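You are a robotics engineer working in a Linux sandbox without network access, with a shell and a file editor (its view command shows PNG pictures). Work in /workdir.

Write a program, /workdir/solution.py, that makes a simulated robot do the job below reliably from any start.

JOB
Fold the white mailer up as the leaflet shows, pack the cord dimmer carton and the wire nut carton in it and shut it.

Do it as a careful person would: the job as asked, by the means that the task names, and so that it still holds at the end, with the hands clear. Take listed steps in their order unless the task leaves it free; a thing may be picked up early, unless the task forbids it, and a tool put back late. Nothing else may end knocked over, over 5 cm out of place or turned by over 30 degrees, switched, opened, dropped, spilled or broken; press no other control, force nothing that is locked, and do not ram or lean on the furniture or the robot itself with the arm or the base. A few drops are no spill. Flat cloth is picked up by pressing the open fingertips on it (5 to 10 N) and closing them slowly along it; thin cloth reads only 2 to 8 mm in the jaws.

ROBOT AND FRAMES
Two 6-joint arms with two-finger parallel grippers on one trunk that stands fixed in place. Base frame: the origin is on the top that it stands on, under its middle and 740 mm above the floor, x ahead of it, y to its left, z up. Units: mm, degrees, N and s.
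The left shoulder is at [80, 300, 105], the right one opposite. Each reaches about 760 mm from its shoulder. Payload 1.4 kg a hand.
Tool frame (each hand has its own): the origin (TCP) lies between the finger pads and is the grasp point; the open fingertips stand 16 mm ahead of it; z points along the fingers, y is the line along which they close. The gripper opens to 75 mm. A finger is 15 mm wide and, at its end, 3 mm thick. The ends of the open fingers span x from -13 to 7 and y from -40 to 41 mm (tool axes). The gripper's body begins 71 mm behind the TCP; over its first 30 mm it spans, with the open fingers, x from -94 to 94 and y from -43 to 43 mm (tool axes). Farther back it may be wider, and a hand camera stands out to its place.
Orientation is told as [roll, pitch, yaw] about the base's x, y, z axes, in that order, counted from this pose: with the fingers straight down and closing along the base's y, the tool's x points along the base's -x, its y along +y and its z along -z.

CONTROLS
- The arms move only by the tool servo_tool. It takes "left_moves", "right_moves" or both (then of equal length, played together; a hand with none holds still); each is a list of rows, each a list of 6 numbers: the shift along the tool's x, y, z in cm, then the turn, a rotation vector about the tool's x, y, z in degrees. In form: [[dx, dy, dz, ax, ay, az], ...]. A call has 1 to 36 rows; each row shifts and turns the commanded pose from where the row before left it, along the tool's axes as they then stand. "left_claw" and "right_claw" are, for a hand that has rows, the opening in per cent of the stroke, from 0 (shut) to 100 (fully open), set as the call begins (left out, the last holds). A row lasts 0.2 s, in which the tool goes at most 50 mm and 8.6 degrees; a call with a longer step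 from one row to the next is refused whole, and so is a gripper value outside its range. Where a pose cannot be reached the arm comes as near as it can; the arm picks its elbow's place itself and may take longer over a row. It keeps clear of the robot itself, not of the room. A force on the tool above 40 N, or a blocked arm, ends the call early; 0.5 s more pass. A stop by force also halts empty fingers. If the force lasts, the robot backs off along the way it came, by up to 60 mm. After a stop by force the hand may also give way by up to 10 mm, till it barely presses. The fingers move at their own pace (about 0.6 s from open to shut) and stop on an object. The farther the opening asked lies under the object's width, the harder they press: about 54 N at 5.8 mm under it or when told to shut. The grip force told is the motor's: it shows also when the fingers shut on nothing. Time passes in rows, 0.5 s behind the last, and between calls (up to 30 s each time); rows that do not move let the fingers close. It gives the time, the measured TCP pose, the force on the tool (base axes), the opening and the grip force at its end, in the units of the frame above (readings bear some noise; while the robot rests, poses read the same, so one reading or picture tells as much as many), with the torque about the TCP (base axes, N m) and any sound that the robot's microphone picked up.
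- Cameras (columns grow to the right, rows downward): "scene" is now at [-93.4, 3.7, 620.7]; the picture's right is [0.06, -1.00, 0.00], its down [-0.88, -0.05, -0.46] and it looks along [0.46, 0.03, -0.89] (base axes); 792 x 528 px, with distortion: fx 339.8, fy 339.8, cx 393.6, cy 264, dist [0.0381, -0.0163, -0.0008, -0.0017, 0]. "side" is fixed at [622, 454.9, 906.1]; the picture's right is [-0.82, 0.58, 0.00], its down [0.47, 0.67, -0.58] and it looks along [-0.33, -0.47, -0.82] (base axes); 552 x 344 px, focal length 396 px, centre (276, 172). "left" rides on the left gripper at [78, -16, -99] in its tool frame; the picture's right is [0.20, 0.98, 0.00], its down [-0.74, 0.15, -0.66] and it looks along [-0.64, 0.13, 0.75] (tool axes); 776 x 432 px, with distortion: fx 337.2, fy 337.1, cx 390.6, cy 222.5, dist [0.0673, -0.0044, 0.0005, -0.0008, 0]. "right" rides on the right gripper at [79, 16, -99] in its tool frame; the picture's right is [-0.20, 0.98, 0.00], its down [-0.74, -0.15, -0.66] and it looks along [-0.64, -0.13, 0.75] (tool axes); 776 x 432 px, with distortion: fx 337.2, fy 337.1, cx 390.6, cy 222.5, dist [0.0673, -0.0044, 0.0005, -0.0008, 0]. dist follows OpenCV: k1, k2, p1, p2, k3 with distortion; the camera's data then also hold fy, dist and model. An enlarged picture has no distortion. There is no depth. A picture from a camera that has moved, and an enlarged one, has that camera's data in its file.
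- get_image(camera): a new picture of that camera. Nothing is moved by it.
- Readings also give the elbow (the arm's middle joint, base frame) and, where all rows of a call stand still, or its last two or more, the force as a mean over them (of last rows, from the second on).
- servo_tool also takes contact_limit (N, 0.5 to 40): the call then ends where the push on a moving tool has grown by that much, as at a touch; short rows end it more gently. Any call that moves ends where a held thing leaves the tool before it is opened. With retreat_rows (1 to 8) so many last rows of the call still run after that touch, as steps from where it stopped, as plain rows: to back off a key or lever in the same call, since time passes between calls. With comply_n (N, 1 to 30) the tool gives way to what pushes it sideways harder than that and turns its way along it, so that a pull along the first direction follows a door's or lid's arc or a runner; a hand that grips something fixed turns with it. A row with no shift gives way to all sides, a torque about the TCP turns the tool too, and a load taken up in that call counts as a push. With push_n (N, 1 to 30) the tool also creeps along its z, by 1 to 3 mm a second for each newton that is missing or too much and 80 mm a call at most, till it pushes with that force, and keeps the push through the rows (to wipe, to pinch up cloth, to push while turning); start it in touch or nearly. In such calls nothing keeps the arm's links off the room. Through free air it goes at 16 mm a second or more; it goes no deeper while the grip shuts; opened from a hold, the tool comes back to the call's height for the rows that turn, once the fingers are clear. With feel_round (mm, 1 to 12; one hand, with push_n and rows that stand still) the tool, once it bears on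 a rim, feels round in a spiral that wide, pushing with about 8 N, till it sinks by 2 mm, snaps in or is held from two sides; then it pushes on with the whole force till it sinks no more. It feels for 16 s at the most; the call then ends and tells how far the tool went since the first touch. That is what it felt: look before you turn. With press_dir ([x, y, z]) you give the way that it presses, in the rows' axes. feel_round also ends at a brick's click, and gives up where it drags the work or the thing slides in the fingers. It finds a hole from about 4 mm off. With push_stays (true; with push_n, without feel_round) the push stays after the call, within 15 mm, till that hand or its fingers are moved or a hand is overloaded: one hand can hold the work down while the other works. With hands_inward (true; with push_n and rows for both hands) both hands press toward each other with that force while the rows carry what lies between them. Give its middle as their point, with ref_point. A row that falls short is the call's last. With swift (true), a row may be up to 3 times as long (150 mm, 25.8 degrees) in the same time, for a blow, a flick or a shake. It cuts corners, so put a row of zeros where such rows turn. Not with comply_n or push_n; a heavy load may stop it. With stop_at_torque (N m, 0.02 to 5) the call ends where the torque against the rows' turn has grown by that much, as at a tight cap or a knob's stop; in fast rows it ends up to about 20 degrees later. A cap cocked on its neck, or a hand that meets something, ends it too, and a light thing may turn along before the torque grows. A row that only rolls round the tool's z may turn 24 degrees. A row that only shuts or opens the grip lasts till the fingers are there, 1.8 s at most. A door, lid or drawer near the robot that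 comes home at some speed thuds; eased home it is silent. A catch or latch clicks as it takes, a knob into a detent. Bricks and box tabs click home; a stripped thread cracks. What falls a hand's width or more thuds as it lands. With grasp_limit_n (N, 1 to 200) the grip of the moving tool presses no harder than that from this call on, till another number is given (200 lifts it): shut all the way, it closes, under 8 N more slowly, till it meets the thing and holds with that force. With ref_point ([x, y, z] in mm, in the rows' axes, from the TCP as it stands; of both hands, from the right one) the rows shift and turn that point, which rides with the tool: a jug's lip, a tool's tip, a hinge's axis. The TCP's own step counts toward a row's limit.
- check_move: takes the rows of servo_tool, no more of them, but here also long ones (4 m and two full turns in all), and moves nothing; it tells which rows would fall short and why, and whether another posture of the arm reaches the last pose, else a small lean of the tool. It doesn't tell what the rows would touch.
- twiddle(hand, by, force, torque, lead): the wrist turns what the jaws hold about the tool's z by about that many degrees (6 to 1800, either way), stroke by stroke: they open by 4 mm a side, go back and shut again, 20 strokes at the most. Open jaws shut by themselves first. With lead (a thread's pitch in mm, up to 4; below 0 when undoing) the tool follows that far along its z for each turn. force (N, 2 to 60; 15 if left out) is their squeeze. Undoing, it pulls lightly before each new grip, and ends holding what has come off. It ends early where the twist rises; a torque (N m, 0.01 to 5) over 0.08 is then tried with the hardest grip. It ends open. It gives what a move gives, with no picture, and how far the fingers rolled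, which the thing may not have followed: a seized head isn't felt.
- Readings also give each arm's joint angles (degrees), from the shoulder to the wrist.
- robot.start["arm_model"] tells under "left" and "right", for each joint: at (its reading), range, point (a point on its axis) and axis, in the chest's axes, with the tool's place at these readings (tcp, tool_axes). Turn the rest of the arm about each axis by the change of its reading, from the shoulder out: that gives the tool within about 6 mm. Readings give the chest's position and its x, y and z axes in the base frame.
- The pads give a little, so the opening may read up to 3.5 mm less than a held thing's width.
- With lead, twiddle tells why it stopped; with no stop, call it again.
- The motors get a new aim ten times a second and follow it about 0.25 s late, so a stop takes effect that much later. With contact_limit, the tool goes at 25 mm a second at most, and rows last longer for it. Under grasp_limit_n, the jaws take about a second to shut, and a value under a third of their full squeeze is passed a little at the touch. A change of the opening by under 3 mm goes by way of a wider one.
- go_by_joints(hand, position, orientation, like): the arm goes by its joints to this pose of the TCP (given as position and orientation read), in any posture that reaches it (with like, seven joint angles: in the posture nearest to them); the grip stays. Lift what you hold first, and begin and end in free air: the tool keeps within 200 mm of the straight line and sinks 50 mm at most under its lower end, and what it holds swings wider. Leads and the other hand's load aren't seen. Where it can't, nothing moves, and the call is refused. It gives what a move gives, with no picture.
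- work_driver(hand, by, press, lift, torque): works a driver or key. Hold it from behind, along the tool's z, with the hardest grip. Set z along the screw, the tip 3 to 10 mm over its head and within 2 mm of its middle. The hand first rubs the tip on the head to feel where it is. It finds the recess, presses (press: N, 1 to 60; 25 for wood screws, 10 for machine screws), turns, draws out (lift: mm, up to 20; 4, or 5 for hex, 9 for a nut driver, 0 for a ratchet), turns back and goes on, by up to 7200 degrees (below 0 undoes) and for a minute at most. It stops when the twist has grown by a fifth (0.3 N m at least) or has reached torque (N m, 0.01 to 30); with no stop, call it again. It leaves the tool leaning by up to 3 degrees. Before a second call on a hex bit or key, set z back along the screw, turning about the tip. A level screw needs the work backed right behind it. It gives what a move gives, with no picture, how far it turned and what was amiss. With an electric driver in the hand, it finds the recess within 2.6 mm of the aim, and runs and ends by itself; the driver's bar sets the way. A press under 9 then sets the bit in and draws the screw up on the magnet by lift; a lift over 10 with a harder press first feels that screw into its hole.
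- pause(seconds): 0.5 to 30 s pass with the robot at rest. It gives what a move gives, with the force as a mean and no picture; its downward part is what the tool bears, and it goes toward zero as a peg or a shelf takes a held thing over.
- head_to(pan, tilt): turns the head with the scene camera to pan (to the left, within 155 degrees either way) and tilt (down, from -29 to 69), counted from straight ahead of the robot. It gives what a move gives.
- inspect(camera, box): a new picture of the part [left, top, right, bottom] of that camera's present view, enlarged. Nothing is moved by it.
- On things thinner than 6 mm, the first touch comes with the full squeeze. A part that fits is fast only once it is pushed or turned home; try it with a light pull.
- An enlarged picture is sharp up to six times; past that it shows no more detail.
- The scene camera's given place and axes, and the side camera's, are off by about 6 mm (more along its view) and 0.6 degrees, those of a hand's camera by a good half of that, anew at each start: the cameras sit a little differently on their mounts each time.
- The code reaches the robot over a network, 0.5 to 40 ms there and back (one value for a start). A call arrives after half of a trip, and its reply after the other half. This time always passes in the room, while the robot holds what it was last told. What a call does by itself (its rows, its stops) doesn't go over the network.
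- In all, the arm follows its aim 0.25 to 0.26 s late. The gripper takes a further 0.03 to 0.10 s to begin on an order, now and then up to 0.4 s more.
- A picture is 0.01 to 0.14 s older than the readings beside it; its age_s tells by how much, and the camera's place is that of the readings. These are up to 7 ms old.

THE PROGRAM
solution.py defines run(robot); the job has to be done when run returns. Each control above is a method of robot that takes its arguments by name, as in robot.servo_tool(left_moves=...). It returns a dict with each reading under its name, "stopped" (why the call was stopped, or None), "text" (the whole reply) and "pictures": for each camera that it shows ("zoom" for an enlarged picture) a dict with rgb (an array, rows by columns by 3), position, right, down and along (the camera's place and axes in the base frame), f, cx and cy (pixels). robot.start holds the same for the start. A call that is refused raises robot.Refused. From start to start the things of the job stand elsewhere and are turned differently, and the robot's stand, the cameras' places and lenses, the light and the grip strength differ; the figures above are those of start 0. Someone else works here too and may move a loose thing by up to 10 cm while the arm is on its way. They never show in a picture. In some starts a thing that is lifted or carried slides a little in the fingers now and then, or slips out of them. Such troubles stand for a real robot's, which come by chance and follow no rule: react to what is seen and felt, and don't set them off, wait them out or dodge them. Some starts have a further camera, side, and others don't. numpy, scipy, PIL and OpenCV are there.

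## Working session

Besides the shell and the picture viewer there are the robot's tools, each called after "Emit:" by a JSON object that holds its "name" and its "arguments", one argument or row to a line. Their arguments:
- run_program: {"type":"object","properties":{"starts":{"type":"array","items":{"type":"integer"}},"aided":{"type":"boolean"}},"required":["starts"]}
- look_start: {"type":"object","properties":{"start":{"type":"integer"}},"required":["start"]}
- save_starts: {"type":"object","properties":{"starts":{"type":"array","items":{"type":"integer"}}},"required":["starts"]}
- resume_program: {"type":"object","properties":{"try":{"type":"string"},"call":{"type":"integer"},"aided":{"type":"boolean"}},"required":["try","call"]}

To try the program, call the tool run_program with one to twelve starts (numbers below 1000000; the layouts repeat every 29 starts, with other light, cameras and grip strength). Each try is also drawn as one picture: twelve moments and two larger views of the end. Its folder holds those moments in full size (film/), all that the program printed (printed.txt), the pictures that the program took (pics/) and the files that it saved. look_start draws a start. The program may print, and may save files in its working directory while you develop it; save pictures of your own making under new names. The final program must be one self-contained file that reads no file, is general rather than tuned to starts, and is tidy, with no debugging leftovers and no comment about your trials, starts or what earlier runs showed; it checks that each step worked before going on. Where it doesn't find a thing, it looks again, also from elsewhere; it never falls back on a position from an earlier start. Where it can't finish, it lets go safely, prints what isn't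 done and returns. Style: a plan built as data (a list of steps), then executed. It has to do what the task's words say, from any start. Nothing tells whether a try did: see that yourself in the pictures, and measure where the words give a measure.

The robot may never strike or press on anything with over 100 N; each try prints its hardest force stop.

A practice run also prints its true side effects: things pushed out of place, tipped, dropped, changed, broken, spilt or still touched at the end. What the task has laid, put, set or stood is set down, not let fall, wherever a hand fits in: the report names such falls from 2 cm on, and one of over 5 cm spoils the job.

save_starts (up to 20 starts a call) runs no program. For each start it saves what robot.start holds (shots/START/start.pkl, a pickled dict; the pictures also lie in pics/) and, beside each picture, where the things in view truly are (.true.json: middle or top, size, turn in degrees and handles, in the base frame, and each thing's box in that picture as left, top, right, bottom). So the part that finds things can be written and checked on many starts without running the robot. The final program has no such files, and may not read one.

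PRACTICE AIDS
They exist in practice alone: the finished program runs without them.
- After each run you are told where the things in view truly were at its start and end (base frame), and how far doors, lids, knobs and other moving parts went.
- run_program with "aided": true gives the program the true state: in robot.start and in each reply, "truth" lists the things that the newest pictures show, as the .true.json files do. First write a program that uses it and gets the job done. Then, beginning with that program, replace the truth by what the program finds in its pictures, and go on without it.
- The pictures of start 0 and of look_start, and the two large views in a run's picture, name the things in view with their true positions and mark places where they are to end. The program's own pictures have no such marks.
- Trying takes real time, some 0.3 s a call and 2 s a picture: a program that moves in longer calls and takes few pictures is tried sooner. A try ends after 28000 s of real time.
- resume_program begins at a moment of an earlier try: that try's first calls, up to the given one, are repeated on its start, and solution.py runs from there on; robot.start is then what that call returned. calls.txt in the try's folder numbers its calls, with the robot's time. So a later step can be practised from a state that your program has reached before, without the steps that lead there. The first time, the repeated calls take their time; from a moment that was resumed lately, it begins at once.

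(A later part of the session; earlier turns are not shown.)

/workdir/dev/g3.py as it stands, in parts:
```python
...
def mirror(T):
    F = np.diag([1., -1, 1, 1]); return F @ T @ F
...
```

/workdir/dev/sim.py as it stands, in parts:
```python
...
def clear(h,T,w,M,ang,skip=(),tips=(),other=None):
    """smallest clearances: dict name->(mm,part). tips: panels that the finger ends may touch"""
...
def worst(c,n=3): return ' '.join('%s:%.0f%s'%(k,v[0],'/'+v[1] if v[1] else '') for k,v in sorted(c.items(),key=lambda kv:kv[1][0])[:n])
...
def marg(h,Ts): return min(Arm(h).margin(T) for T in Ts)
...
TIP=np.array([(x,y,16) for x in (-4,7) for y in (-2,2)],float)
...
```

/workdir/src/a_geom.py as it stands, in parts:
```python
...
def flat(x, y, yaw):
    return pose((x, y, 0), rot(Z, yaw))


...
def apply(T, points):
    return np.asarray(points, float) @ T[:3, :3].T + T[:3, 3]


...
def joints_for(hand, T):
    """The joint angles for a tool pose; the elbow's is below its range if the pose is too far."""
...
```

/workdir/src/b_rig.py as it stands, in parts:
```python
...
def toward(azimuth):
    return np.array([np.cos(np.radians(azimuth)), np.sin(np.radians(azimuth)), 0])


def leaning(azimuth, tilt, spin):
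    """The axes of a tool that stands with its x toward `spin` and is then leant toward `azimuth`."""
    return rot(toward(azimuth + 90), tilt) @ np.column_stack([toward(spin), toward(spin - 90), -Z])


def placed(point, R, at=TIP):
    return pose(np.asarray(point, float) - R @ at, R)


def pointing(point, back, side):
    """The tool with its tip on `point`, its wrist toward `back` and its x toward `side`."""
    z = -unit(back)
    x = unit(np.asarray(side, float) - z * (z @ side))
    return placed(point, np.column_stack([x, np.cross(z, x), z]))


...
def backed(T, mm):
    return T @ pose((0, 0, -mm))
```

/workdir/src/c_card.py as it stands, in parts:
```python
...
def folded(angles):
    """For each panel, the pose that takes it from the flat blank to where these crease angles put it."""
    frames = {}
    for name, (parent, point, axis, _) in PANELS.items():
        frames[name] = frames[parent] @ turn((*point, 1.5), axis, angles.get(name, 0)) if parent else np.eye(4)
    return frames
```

```bash
cd /workdir && cat > dev/g6.py <<'EOF'
def wingpose(a, lean=84.3):
    F = flat(0, 0, 180) @ folded({'back': lean, 'right wing': a})['right wing']
    return F @ pointing([-114.5 - 58, -77 - 28, 1.5], toward(237), toward(327))
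def wingjaws(y, lean=84.3):
    F = flat(0, 0, 180) @ folded({'back': lean})['back']
    return F @ pointing([-114.5 - 58, -y, 1.5], toward(252), toward(342))
def flappose(l, f, lean=84.3, t=45, sx=1):
    F = flat(0, 0, 180) @ folded({'back': lean, 'lid': l, 'flap': f})['flap']
    return F @ pointing([-213.6 - 32, -48, 1.5], toward(180 + t), toward(180 + t + 90 * sx))
def wallrest(z): return placed((0, 86, z), leaning(90, 35, 180), (1.5, 1.5, 16))
def tucker(l, f, tilt, lean=84.3, w=50, e=36, off=0):
    F = flat(0, 0, 180) @ folded({'back': lean, 'lid': l, 'flap': f})['flap']
    return placed(apply(F, (-213.6 - e, -15, -off)), leaning(180, tilt, 90), (1, -w / 2, 16))
def shutter(l, tilt, lean=84.3, w=50, s=60):
    F = flat(0, 0, 180) @ folded({'back': lean, 'lid': l})['lid']
    return placed(apply(F, (-114.5 - s, -15, 0)), leaning(180, tilt, 90), (1, w / 2, 16))
EOF
cat > dev/s19.py <<'EOF'
exec(open('/workdir/dev/sim.py').read()); TIP=(1,0,16); exec(open('/workdir/dev/g3.py').read()); exec(open('/workdir/dev/g6.py').read())
BOX={'front':85.5,'back':84.3,**{a+b:90 for a in ('left ','right ') for b in ('front ear','back ear','outer','top','inner')}}
M=flat(275,0,180); N=M@flat(0,0,180); h='left'
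for a,b in ((0,0),(45,45),(100,45),(108,45),(108,55),(112,45)):
    T=N@wingpose(a); print('wing',a,b,worst(clear(h,T,3,M,dict(BOX,**{'right wing':a,'left wing':b}),skip=('right wing',),other=(N@mirror(wingpose(b)),3))),joints_for(h,T).round(),joints_for(h,backed(T,45)).round())
for y in (125,52):
    T=N@wingjaws(y); print('jaws',y,worst(clear(h,T,75,M,dict(BOX,**{'right wing':60 if y>60 else 122,'left wing':60}),other=(N@mirror(wingjaws(y)),75))),joints_for(h,T).round())
B2=dict(BOX,**{'right wing':95,'left wing':95}); HO=N@mirror(wallrest(66))
print('rest',worst(clear('right',HO,0,M,dict(B2,lid=50,flap=90),skip=('left top','left outer','left inner','left front ear','left back ear'))),joints_for('right',HO).round(), (HO[:3,1]).round(2))
for t in (35,50,65):
  for sx in (1,-1):
    print(t,sx,[worst(clear(h,N@flappose(l,f,t=t,sx=sx),3,M,dict(B2,lid=l,flap=f),skip=('flap',),other=(HO,0)),2) for l,f in ((0,0),(0,45),(0,90),(45,50))],marg(h,[backed(N@flappose(0,0,t=t,sx=sx),45)]).round())
for l,f,t in ((20,44,25),(25,60,22),(35,80,20),(45,95,17),(55,104,17),(64,108,17),(71,104,17)):
    T=N@tucker(l,f,t); print(l,f,apply(tucker(l,f,t),(1,-25,16)),apply(tucker(l,f,t),(1,25,16)),worst(clear(h,T,50,M,dict(B2,lid=l,flap=f),other=(HO,0)),4),joints_for(h,T).round())
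for l,t in ((71,17),(76,5),(85,-3),(96,-5)):
    T=N@shutter(l,t); print(l,apply(shutter(l,t),(1,-25,16)),apply(shutter(l,t),(1,25,16)),worst(clear(h,T,50,M,dict(B2,lid=l,flap=92),other=(HO,0)),4),joints_for(h,T).round())
EOF
python3 dev/s19.py
```

```text
wing 0 0 lid:24/f+0 flap:31/f+0 joints:32 [ 13.   3. 110.  54.  34. -67.] [  6.   4. 102.  71.  33. -80.]
wing 45 45 lid:23/f-0 flap:31/f-0 joints:39 [ 32. -26. 136.  18.  77.  -5.] [ 28. -35. 134.  29.  75.  -7.]
wing 100 45 lid:23/f-0 flap:31/f-0 joints:39 [ 61.  -3. 112.  49. 138.  61.] [ 68.  -3. 105.  63. 140.  71.]
wing 108 45 lid:21/f-0 hand:22 joints:28 [ 62.   5. 104.  60. 141.  74.] [ 69.   6.  96.  75. 142.  84.]
wing 108 55 hand:10 lid:21/f-0 joints:28 [ 62.   5. 104.  60. 141.  74.] [ 69.   6.  96.  75. 142.  84.]
wing 112 45 hand:10 lid:21/f-0 joints:21 [ 62.   9. 100.  67. 142.  81.] [ 69.  11.  91.  81. 142.  91.]
jaws 125 joints:16 right wing:19/f-0 lid:58/f-0 [  3.   5. 116.  55.  18. -80.]
jaws 52 right wing:-1/f-0 joints:21 lid:32/body [ 17.  -0. 125.  16.  23. -43.]
rest left wing:8/f+0 lid:16/f+0 flap:23/body [ 23.   1. 122.  42.  58.  27.] [0.  0.8 0.6]
35 1 ['joints:8 lid:29/f-0', 'lid:28/f-0 right wing:36/f-0', 'joints:12 right wing:14/f-1', 'joints:3 lid:27/f-0'] -5.0
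35 -1 ['joints:3 lid:29/f+0', 'joints:4 lid:28/f+0', 'joints:6 right wing:10/f+0', 'joints:-8 lid:28/f+0'] 3.0
50 1 ['joints:24 lid:27/f+0', 'lid:26/f-0 right wing:36/f-0', 'joints:6 right wing:12/f-1', 'joints:-5 lid:26/f-0'] 10.0
50 -1 ['joints:4 lid:27/f+1', 'joints:8 lid:26/f+1', 'right wing:8/f+0 joints:8', 'joints:-8 right wing:25/f+0'] 13.0
65 1 ['lid:27/f+0 joints:28', 'lid:26/f-0 right wing:33/f-0', 'joints:5 right wing:10/f-0', 'joints:-9 lid:25/f-0'] 24.0
65 -1 ['joints:-2 lid:15/f+1', 'joints:7 lid:15/f-1', 'right wing:5/f+0 joints:15', 'joints:-3 lid:15/f-1'] 15.0
20 44 [  3.4  15.  180.4] [ 48.8  15.  201.5] flap:-1/f-0 joints:6 lid:35/f-0 hand:40 [ 64.  21.  65.  82. 112. -29.]
25 60 [-10.1  15.  165.9] [ 36.3  15.  184.6] flap:-1/f-0 joints:7 lid:28/f+0 hand:35 [ 64.  20.  69.  81. 110. -28.]
35 80 [-25.2  15.  140.1] [ 21.8  15.  157.2] flap:-0/f-0 joints:12 lid:13/f+0 hand:28 [ 65.  18.  77.  76. 108. -26.]
45 95 [-31.8  15.  116.8] [ 16.   15.  131.4] flap:0/f-0 lid:9/f+0 joints:15 hand:24 [ 65.  18.  82.  73. 105. -26.]
55 104 [-34.9  15.   97.3] [ 12.9  15.  111.9] flap:0/f-0 lid:5/f+0 hand:16 joints:20 [ 65.  18.  87.  68. 105. -26.]
64 108 [-36.5  15.   81.6] [11.3 15.  96.3] flap:0/f-0 lid:1/f+0 hand:8 joints:23 [ 66.  18.  90.  65. 105. -25.]
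71 104 [-40.4  15.   70.5] [ 7.4 15.  85.1] lid:-1/f+0 flap:0/f-0 hand:5 front:14/f-0 [ 66.  18.  93.  62. 106. -25.]
71 [-43.9  15.   76. ] [ 3.9 15.  90.6] flap:-1/f-0 lid:-0/f+0 hand:7 front:14/f-0 [ 67.  17.  92.  64. 106. -24.]
76 [-48.   15.   81.5] [ 1.8 15.  85.8] lid:-0/f+0 hand:4 flap:5/f-0 joints:17 [ 62.  22.  84.  71.  94. -28.]
85 [-50.9  15.   79.4] [-0.9 15.  76.8] lid:0/f+0 hand:4 flap:9/f-0 joints:12 [ 59.  26.  80.  76.  87. -31.]
96 [-52.1  15.   69.7] [-2.2 15.  65.4] lid:-0/f+0 hand:5 front:5/f-0 flap:11/f-0 [ 58.  27.  81.  75.  86. -32.]
```

```bash
cd /workdir && ls -la . src dev && wc -l src/* dev/*
```

```text
.:
total 88
drwxr-xr-x 10 agent agent  4096 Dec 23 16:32 .
drwxr-xr-x 22 root  root   4096 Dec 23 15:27 ..
drwxr-xr-x  2 agent agent  4096 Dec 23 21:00 __pycache__
drwxr-xr-x  2 agent agent  4096 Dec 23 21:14 dev
-rwxr-xr-x  1 agent agent    83 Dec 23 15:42 mk.sh
drwxr-xr-x  2 agent agent  4096 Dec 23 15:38 pics
drwxr-xr-x 63 agent agent  4096 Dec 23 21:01 runs
drwxr-xr-x 31 agent agent  4096 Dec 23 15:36 shots
-rw-r--r--  1 agent agent   573 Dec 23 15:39 show.py
-rw-r--r--  1 agent agent 30951 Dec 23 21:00 solution.py
drwxr-xr-x  2 agent agent  4096 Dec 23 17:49 src
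drwxr-xr-x  3 agent agent  4096 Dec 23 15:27 start0
drwxr-xr-x  2 agent agent  4096 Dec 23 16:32 state

dev:
total 200
drwxr-xr-x  2 agent agent 4096 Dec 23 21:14 .
drwxr-xr-x 10 agent agent 4096 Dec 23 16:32 ..
-rw-r--r--  1 agent agent 3898 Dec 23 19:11 d.py
-rw-r--r--  1 agent agent 2449 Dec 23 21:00 dry.py
-rw-r--r--  1 agent agent 1241 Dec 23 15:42 e1.py
-rw-r--r--  1 agent agent  787 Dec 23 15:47 e2.py
-rw-r--r--  1 agent agent 2159 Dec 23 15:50 e3.py
-rw-r--r--  1 agent agent 1559 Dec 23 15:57 e4.py
-rw-r--r--  1 agent agent 1481 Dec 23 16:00 e5.py
-rw-r--r--  1 agent agent 1161 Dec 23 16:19 e6.py
-rw-r--r--  1 agent agent 2272 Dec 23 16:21 e7.py
-rw-r--r--  1 agent agent  942 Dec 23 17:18 f1.py
-rw-r--r--  1 agent agent  813 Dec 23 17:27 f2.py
-rw-r--r--  1 agent agent 1291 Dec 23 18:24 f3.py
-rw-r--r--  1 agent agent 3623 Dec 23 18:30 g1.py
-rw-r--r--  1 agent agent 2739 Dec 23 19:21 g2.py
-rw-r--r--  1 agent agent 3874 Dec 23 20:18 g3.py
-rw-r--r--  1 agent agent 2593 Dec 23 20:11 g4.py
-rw-r--r--  1 agent agent 3615 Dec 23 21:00 g5.py
-rw-r--r--  1 agent agent 1069 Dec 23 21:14 g6.py
-rw-r--r--  1 agent agent 1822 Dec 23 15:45 geo.py
-rw-r--r--  1 agent agent  743 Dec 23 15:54 hl.py
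-rw-r--r--  1 agent agent 1768 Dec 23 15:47 kin.py
-rw-r--r--  1 agent agent  454 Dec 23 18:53 lg.py
-rw-r--r--  1 agent agent  783 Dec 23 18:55 lg2.py
-rw-r--r--  1 agent agent 3328 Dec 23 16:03 lib0.py
-rw-r--r--  1 agent agent 1035 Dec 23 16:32 mkcal.py
-rw-r--r--  1 agent agent  644 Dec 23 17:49 ov.py
-rw-r--r--  1 agent agent  883 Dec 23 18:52 s10.py
-rw-r--r--  1 agent agent  597 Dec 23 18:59 s11.py
-rw-r--r--  1 agent agent 1608 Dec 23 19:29 s12.py
-rw-r--r--  1 agent agent  400 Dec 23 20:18 s13.py
-rw-r--r--  1 agent agent  608 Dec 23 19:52 s14.py
-rw-r--r--  1 agent agent  768 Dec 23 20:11 s15.py
-rw-r--r--  1 agent agent  914 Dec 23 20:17 s16.py
-rw-r--r--  1 agent agent  858 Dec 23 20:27 s17.py
-rw-r--r--  1 agent agent  857 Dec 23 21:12 s18.py
-rw-r--r--  1 agent agent 1811 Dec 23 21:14 s19.py
-rw-r--r--  1 agent agent 7108 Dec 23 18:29 sim.py
-rw-r--r--  1 agent agent  627 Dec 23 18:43 t1.py
-rw-r--r--  1 agent agent  599 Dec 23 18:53 t2.py
-rw-r--r--  1 agent agent 1672 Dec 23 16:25 tc.py
-rw-r--r--  1 agent agent 2507 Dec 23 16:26 tc2.py
-rw-r--r--  1 agent agent 1902 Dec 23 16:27 tc3.py
-rw-r--r--  1 agent agent  936 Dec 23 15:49 tg.py
-rw-r--r--  1 agent agent 1027 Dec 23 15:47 tk.py
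-rw-r--r--  1 agent agent 3923 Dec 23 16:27 vis0.py
-rw-r--r--  1 agent agent 1631 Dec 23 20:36 x.py
-rw-r--r--  1 agent agent 2337 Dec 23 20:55 y.py

src:
total 28
drwxr-xr-x  2 agent agent 4096 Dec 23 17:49 .
drwxr-xr-x 10 agent agent 4096 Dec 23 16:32 ..
-rw-r--r--  1 agent agent 4863 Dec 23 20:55 a_geom.py
-rw-r--r--  1 agent agent 6361 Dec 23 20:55 b_rig.py
-rw-r--r--  1 agent agent 2124 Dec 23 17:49 c_card.py
  151 src/a_geom.py
  144 src/b_rig.py
   40 src/c_card.py
   71 dev/d.py
   41 dev/dry.py
   30 dev/e1.py
   16 dev/e2.py
   46 dev/e3.py
   30 dev/e4.py
   29 dev/e5.py
   21 dev/e6.py
   37 dev/e7.py
   17 dev/f1.py
   11 dev/f2.py
   18 dev/f3.py
   64 dev/g1.py
   44 dev/g2.py
   61 dev/g3.py
   34 dev/g4.py
   54 dev/g5.py
   16 dev/g6.py
   37 dev/geo.py
   19 dev/hl.py
   33 dev/kin.py
   10 dev/lg.py
   13 dev/lg2.py
   63 dev/lib0.py
   19 dev/mkcal.py
    9 dev/ov.py
   17 dev/s10.py
   11 dev/s11.py
   20 dev/s12.py
    4 dev/s13.py
   11 dev/s14.py
    7 dev/s15.py
   15 dev/s16.py
   15 dev/s17.py
   14 dev/s18.py
   16 dev/s19.py
  116 dev/sim.py
   14 dev/t1.py
   12 dev/t2.py
   26 dev/tc.py
   40 dev/tc2.py
   30 dev/tc3.py
   15 dev/tg.py
   19 dev/tk.py
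   52 dev/vis0.py
   23 dev/x.py
   35 dev/y.py
 1690 total
```

```bash
cd /workdir && cat src/a_geom.py src/b_rig.py src/c_card.py
```

```text
import re

import cv2
import numpy as np
from scipy.ndimage import map_coordinates
from scipy.optimize import least_squares
from scipy.spatial.transform import Rotation

# ---------------------------------------------------------------- poses

X, Y, Z = np.eye(3)


def unit(v):
    v = np.asarray(v, float)
    return v / np.linalg.norm(v)


def pose(p=(0, 0, 0), R=np.eye(3)):
    T = np.eye(4)
    T[:3, :3], T[:3, 3] = R, p
    return T


def rot(axis, degrees):
    return cv2.Rodrigues(unit(axis) * np.radians(degrees))[0]


def turn(point, axis, degrees):
    """The turn about a line."""
    R = rot(axis, degrees)
    return pose(np.asarray(point, float) - R @ point, R)


def twist(x):
    return pose(x[:3], cv2.Rodrigues(np.radians(x[3:6]))[0])


def untwist(T):
    return np.r_[T[:3, 3], np.degrees(Rotation.from_matrix(T[:3, :3]).as_rotvec())]


def flat(x, y, yaw):
    return pose((x, y, 0), rot(Z, yaw))


def yaw_of(T):
    return np.degrees(np.arctan2(T[1, 0], T[0, 0]))


def inv(T):
    return pose(-T[:3, :3].T @ T[:3, 3], T[:3, :3].T)


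def apply(T, points):
    return np.asarray(points, float) @ T[:3, :3].T + T[:3, 3]


def gap(A, B):
    """Millimetres and degrees between two poses."""
    d = untwist(inv(A) @ B)
    return np.linalg.norm(d[:3]), np.linalg.norm(d[3:])


def line(A, B, mm=30, deg=7):
    """Poses from A (left out) to B, at most mm and deg apart."""
    d, a = gap(A, B)
    n = max(1, int(np.ceil(max(d / mm, a / deg))))
    step = untwist(inv(A) @ B)
    return [A @ twist(step * (i + 1) / n) for i in range(n)]


def raised(T, dz):
    return pose((0, 0, dz)) @ T


# ---------------------------------------------------------------- arm kinematics

SIDE = {'left': 1, 'right': -1}
LOW = np.array([-148, -88, 2, -88, 2, -118.])
HIGH = np.array([173, 118, 175, 88, 178, 118.])
STIFFNESS = np.array([300, 400, 300, 14, 14, 8.5]) * 1000
UPPER, FORE, FORE_BEND, WRIST, HAND_Z, HAND_X = 264.0, 252.25, 13.76, 74.0, 166.3, 44.0


def joints_for(hand, T):
    """The joint angles for a tool pose; the elbow's is below its range if the pose is too far."""
    s, R = SIDE[hand], T[:3, :3]
    wrist = T[:3, 3] - HAND_Z * R[:, 2] - HAND_X * R[:, 0] - [60, 300 * s, 105]
    swing = np.arctan2(wrist[1], wrist[0])
    out = np.array([np.cos(swing), np.sin(swing), 0])
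    across = np.array([-out[1], out[0], 0])
    pitch = (np.arctan2(R[:, 2] @ out, R[2, 2]) + np.pi / 4) % (2 * np.pi) - np.pi / 4
    r, z = wrist @ out - 20 - WRIST * np.sin(pitch), wrist[2] - WRIST * np.cos(pitch)
    c = (r * r + z * z - UPPER ** 2 - FORE ** 2) / (2 * UPPER * FORE)
    bend = np.arccos(np.clip(c, -1, 1))
    shoulder = np.arctan2(r, z) - np.arctan2(FORE * np.sin(bend), UPPER + FORE * np.cos(bend))
    elbow = bend + np.radians(FORE_BEND)
    back = np.sin(pitch) * Z - np.cos(pitch) * out
    roll = np.arctan2(R[:, 1] @ back, -R[:, 0] @ back)
    tilt = np.pi / 2 + s * np.arcsin(np.clip(R[:, 2] @ across, -1, 1))
    q = np.degrees([-s * swing, shoulder, elbow, pitch - shoulder - elbow, tilt, -s * roll])
    if abs(c) > 1:
        q[2] = -100
    return q


def links(hand, q):
    """The frames from the arm's foot to its tool."""
    s = SIDE[hand]
    frames = [pose((60, 300 * s, 105), rot(Z, -s * q[0]))]
    for p, axis, angle in (((20, 0, 0), Y, q[1]), ((0, 0, UPPER), Y, q[2] - FORE_BEND),
                           ((0, 0, FORE), Y, q[3] + FORE_BEND), ((0, 0, WRIST), X, -s * (q[4] - 90)),
                           ((0, 0, 0), Z, -s * q[5]), ((HAND_X, 0, HAND_Z), Z, 0)):
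        frames.append(frames[-1] @ pose(p, rot(axis, angle)))
    return frames


def read_pose(reply, hand):
    R = Rotation.from_euler('xyz', reply[hand + '_orientation'], degrees=True).as_matrix()
    return pose(reply[hand + '_position'], R @ np.diag([-1., 1., -1.]))


class Arm:
    """One arm, with what its readings are off by: in the joints, at the foot and at the camera."""

    def __init__(self, hand):
        self.hand = hand
        self.errors = np.zeros((3, 6))

    def joints(self, T):
        return joints_for(self.hand, inv(twist(self.errors[1])) @ T) - self.errors[0]

    def at(self, q):
        return twist(self.errors[1]) @ links(self.hand, q + self.errors[0])[-1]

    def margin(self, T):
        q = self.joints(T)
        return min((q - LOW).min(), (HIGH - q).min())

    def true(self, reading):
        return self.at(joints_for(self.hand, reading))

    def reading(self, T):
        return links(self.hand, self.joints(T))[-1]

    def loaded(self, T, force, at=(1, 0, 16)):
        """Where to aim so that the soft joints rest at T while the tool's point `at` exerts this force."""
        q, point = self.joints(T), apply(T, at)
        slope = np.array([apply(self.at(q + 0.01 * e), at) - point for e in np.eye(6)]) / np.radians(0.01)
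        return self.at(q + np.degrees(slope @ force / STIFFNESS))


# ---------------------------------------------------------------- driving the arms

TIP = (1, 0, 16)


class Trouble(Exception):
    """A step did not go as it should."""


class Rig:
    """The robot, commanded in true poses."""

    def __init__(self, robot):
        self.robot, self.reply = robot, robot.start
        self.arm = {h: Arm(h) for h in SIDE}
        self.aim = {h: read_pose(self.reply, h) for h in SIDE}

    def now(self, hand):
        return self.arm[hand].true(read_pose(self.reply, hand))

    def goal(self, hand):
        return self.arm[hand].true(self.aim[hand])

    def width(self, hand):
        return self.reply[hand + '_width']

    def play(self, paths, widths=None, carrying=False, **options):
        """Runs one list of poses for each hand; tells whether all were run.
        Card that leaves the fingers ends a call; unless something is being carried, the move goes on."""
        rows, restarts = {}, 0 if carrying else 3
        for hand, path in paths.items():
            if min(self.arm[hand].margin(T) for T in path) < 0:
                raise Trouble('a pose is out of the %s arm\'s reach' % hand)
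            rows[hand] = [self.arm[hand].reading(T) for T in path]
        while any(rows.values()):
            count, call = min(36, max(len(r) for r in rows.values())), dict(options)
            for hand, aims in rows.items():
                rows[hand] = aims = aims + (aims[-1:] or [self.aim[hand]]) * (count - len(aims))
                steps = [untwist(inv(A) @ B) for A, B in zip([self.aim[hand]] + aims, aims[:count])]
                call[hand + '_moves'] = (np.array(steps) * [.1, .1, .1, 1, 1, 1]).tolist()
                if widths and hand in widths:
                    call[hand + '_claw'] = float(np.clip(widths[hand] / 0.75, 0, 100))
            self.reply = self.robot.servo_tool(**call)
            stop, short = self.reply['stopped'], 'out of reach' in self.reply['text']
            for hand, aims in rows.items():
                self.aim[hand] = read_pose(self.reply, hand) if stop or short else aims[count - 1]
            if short:
                raise Trouble('an arm fell short of its pose')
            if not stop:
                rows = {hand: aims[count:] for hand, aims in rows.items()}
            elif 'left the tool' in stop and restarts:
                row = re.search(r'row (\d+)', stop)
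                k, restarts = min(int(row[1]), count) - 1 if row else count - 1, restarts - 1
                rows = {hand: line(self.aim[hand], aims[k]) + aims[k + 1:] for hand, aims in rows.items()}
            else:
                return False
        return True

    def go(self, hand, *poses, width=None, mm=30, deg=7, **options):
        """Moves one hand straight through the poses."""
        path = [self.goal(hand)]
        for T in poses:
            path += line(path[-1], T, mm, deg)
        return self.play({hand: path[1:]}, None if width is None else {hand: width}, **options)

    def grip(self, hand, width, force=200, rows=3):
        self.play({hand: [self.goal(hand)] * rows}, {hand: width}, grasp_limit_n=force)

    def go_both(self, targets, widths=None, mm=30, deg=7):
        """Moves the hands straight to their poses, at the same time."""
        return self.play({h: line(self.goal(h), T, mm, deg) for h, T in targets.items()}, widths)

    def travel(self, targets, widths=None):
        """Moves the hands through free air, joint by joint."""
        paths = {}
        for hand, T in targets.items():
            arm = self.arm[hand]
            a, b = arm.joints(self.goal(hand)), arm.joints(T)
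            for n in range(1, 200):
                paths[hand] = [arm.at(a + (b - a) * k / n) for k in range(n + 1)]
                if all(np.less(gap(A, B), (42, 8)).all() for A, B in zip(paths[hand], paths[hand][1:])):
                    break
            del paths[hand][0]
        return self.play(paths, widths)

    def steer(self, paths, axes=(1, 1, 1), rows=4, rounds=3, most=30):
        """Follows the paths against a load: along `axes`, what the tips trail by is added to the aim."""
        lead = {h: np.zeros(3) for h in paths}
        count = max(len(p) for p in paths.values())
        for first in range(0, count + rounds * rows, rows):
            parts = {h: p[first:first + rows] or p[-1:] for h, p in paths.items()}
            self.play({h: [pose(lead[h]) @ T for T in part] for h, part in parts.items()})
            trail = {h: (apply(part[-1], TIP) - apply(self.now(h), TIP)) * axes for h, part in parts.items()}
            worst = max(np.linalg.norm(t) for t in trail.values())
            if first + rows >= count and worst < 1.2:
                break
            for hand in paths:
                lead[hand] += trail[hand]
                lead[hand] *= min(1, most / (np.linalg.norm(lead[hand]) + 1e-9))
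        return worst

    def wait(self, seconds):
        self.reply = self.robot.pause(seconds=seconds)


def tool(point, side, lean=(0, 0), at=TIP):
    """The tool pose that has its point `at` on `point`, its x toward `side`, and leans toward x and y."""
    z = -unit([np.tan(np.radians(lean[0])), np.tan(np.radians(lean[1])), 1])
    x = unit(np.asarray(side, float) - z * (z @ side))
    R = np.column_stack([x, np.cross(z, x), z])
    return pose(np.asarray(point, float) - R @ at, R)


def toward(azimuth):
    return np.array([np.cos(np.radians(azimuth)), np.sin(np.radians(azimuth)), 0])


def leaning(azimuth, tilt, spin):
    """The axes of a tool that stands with its x toward `spin` and is then leant toward `azimuth`."""
    return rot(toward(azimuth + 90), tilt) @ np.column_stack([toward(spin), toward(spin - 90), -Z])


def placed(point, R, at=TIP):
    return pose(np.asarray(point, float) - R @ at, R)


def pointing(point, back, side):
    """The tool with its tip on `point`, its wrist toward `back` and its x toward `side`."""
    z = -unit(back)
    x = unit(np.asarray(side, float) - z * (z @ side))
    return placed(point, np.column_stack([x, np.cross(z, x), z]))


def poking(point, normal, R):
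    """The shut tool with its tip against a face at `point`."""
    tip = np.array([(x, y, 16) for x in (-4, 7) for y in (-2, 2)]) @ R.T
    middle = tip.mean(0)
    return pose(point - middle + normal * ((middle - tip) @ normal).max(), R)


def backed(T, mm):
    return T @ pose((0, 0, -mm))


# ---------------------------------------------------------------- the mailer
# Its frame lies under the middle of its floor, x toward the front wall. Outlines are those of the flat blank.

def both_halves(half):
    return half + [(x, -y) for x, y in reversed(half)]


def mailer_panels():
    """For each panel: its parent, a point on its crease, the crease's axis and its outline."""
    panels = {
        'floor': (None, None, None, both_halves([(51.5, 88.3), (-51.5, 88.3)])),
        'front': ('floor', (51.5, 0), -Y, both_halves([(114.6, 86.5), (51.5, 86.5)])),
        'back': ('floor', (-51.5, 0), Y, both_halves([(-51.5, 86.5), (-114.5, 86.5)])),
        'lid': ('back', (-114.5, 0), Y, both_halves([(-114.5, 78.5), (-213.6, 78.5)])),
        'flap': ('lid', (-213.6, 0), Y, both_halves([(-213.6, 72.7), (-252, 72.7), (-266, 66.8), (-271.9, 53)]))}
    ear = [(112.8, 85), (111.3, 108.3), (97, 132.7), (54.5, 132.7), (54.5, 85)]
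    for hand, s in SIDE.items():
        for name, parent, y, outline in (
                ('front ear', 'front', 85, ear),
                ('back ear', 'back', 85, [(-x, y) for x, y in reversed(ear)]),
                ('outer', 'floor', 88.3, [(53.4, 88.3), (53.4, 151.3), (-53.4, 151.3), (-53.4, 88.3)]),
                ('top', hand + ' outer', 151.3, [(49.4, 151.3), (49.4, 158), (-49.4, 158), (-49.4, 151.3)]),
                ('inner', hand + ' top', 158, [(49.4, 158), (46.3, 219.65), (-46.3, 219.65), (-49.4, 158)]),
                ('wing', 'lid', 77, [(-117, 77), (-122, 94), (-131, 108), (-144, 121), (-160, 131.1), (-189.2, 131.1),
                                     (-208.5, 77)])):
            panels[hand + ' ' + name] = (parent, (0, s * y), s * X, [(a, s * b) for a, b in outline[::s]])
    return panels


PANELS = mailer_panels()


def folded(angles):
    """For each panel, the pose that takes it from the flat blank to where these crease angles put it."""
    frames = {}
    for name, (parent, point, axis, _) in PANELS.items():
        frames[name] = frames[parent] @ turn((*point, 1.5), axis, angles.get(name, 0)) if parent else np.eye(4)
    return frames
```

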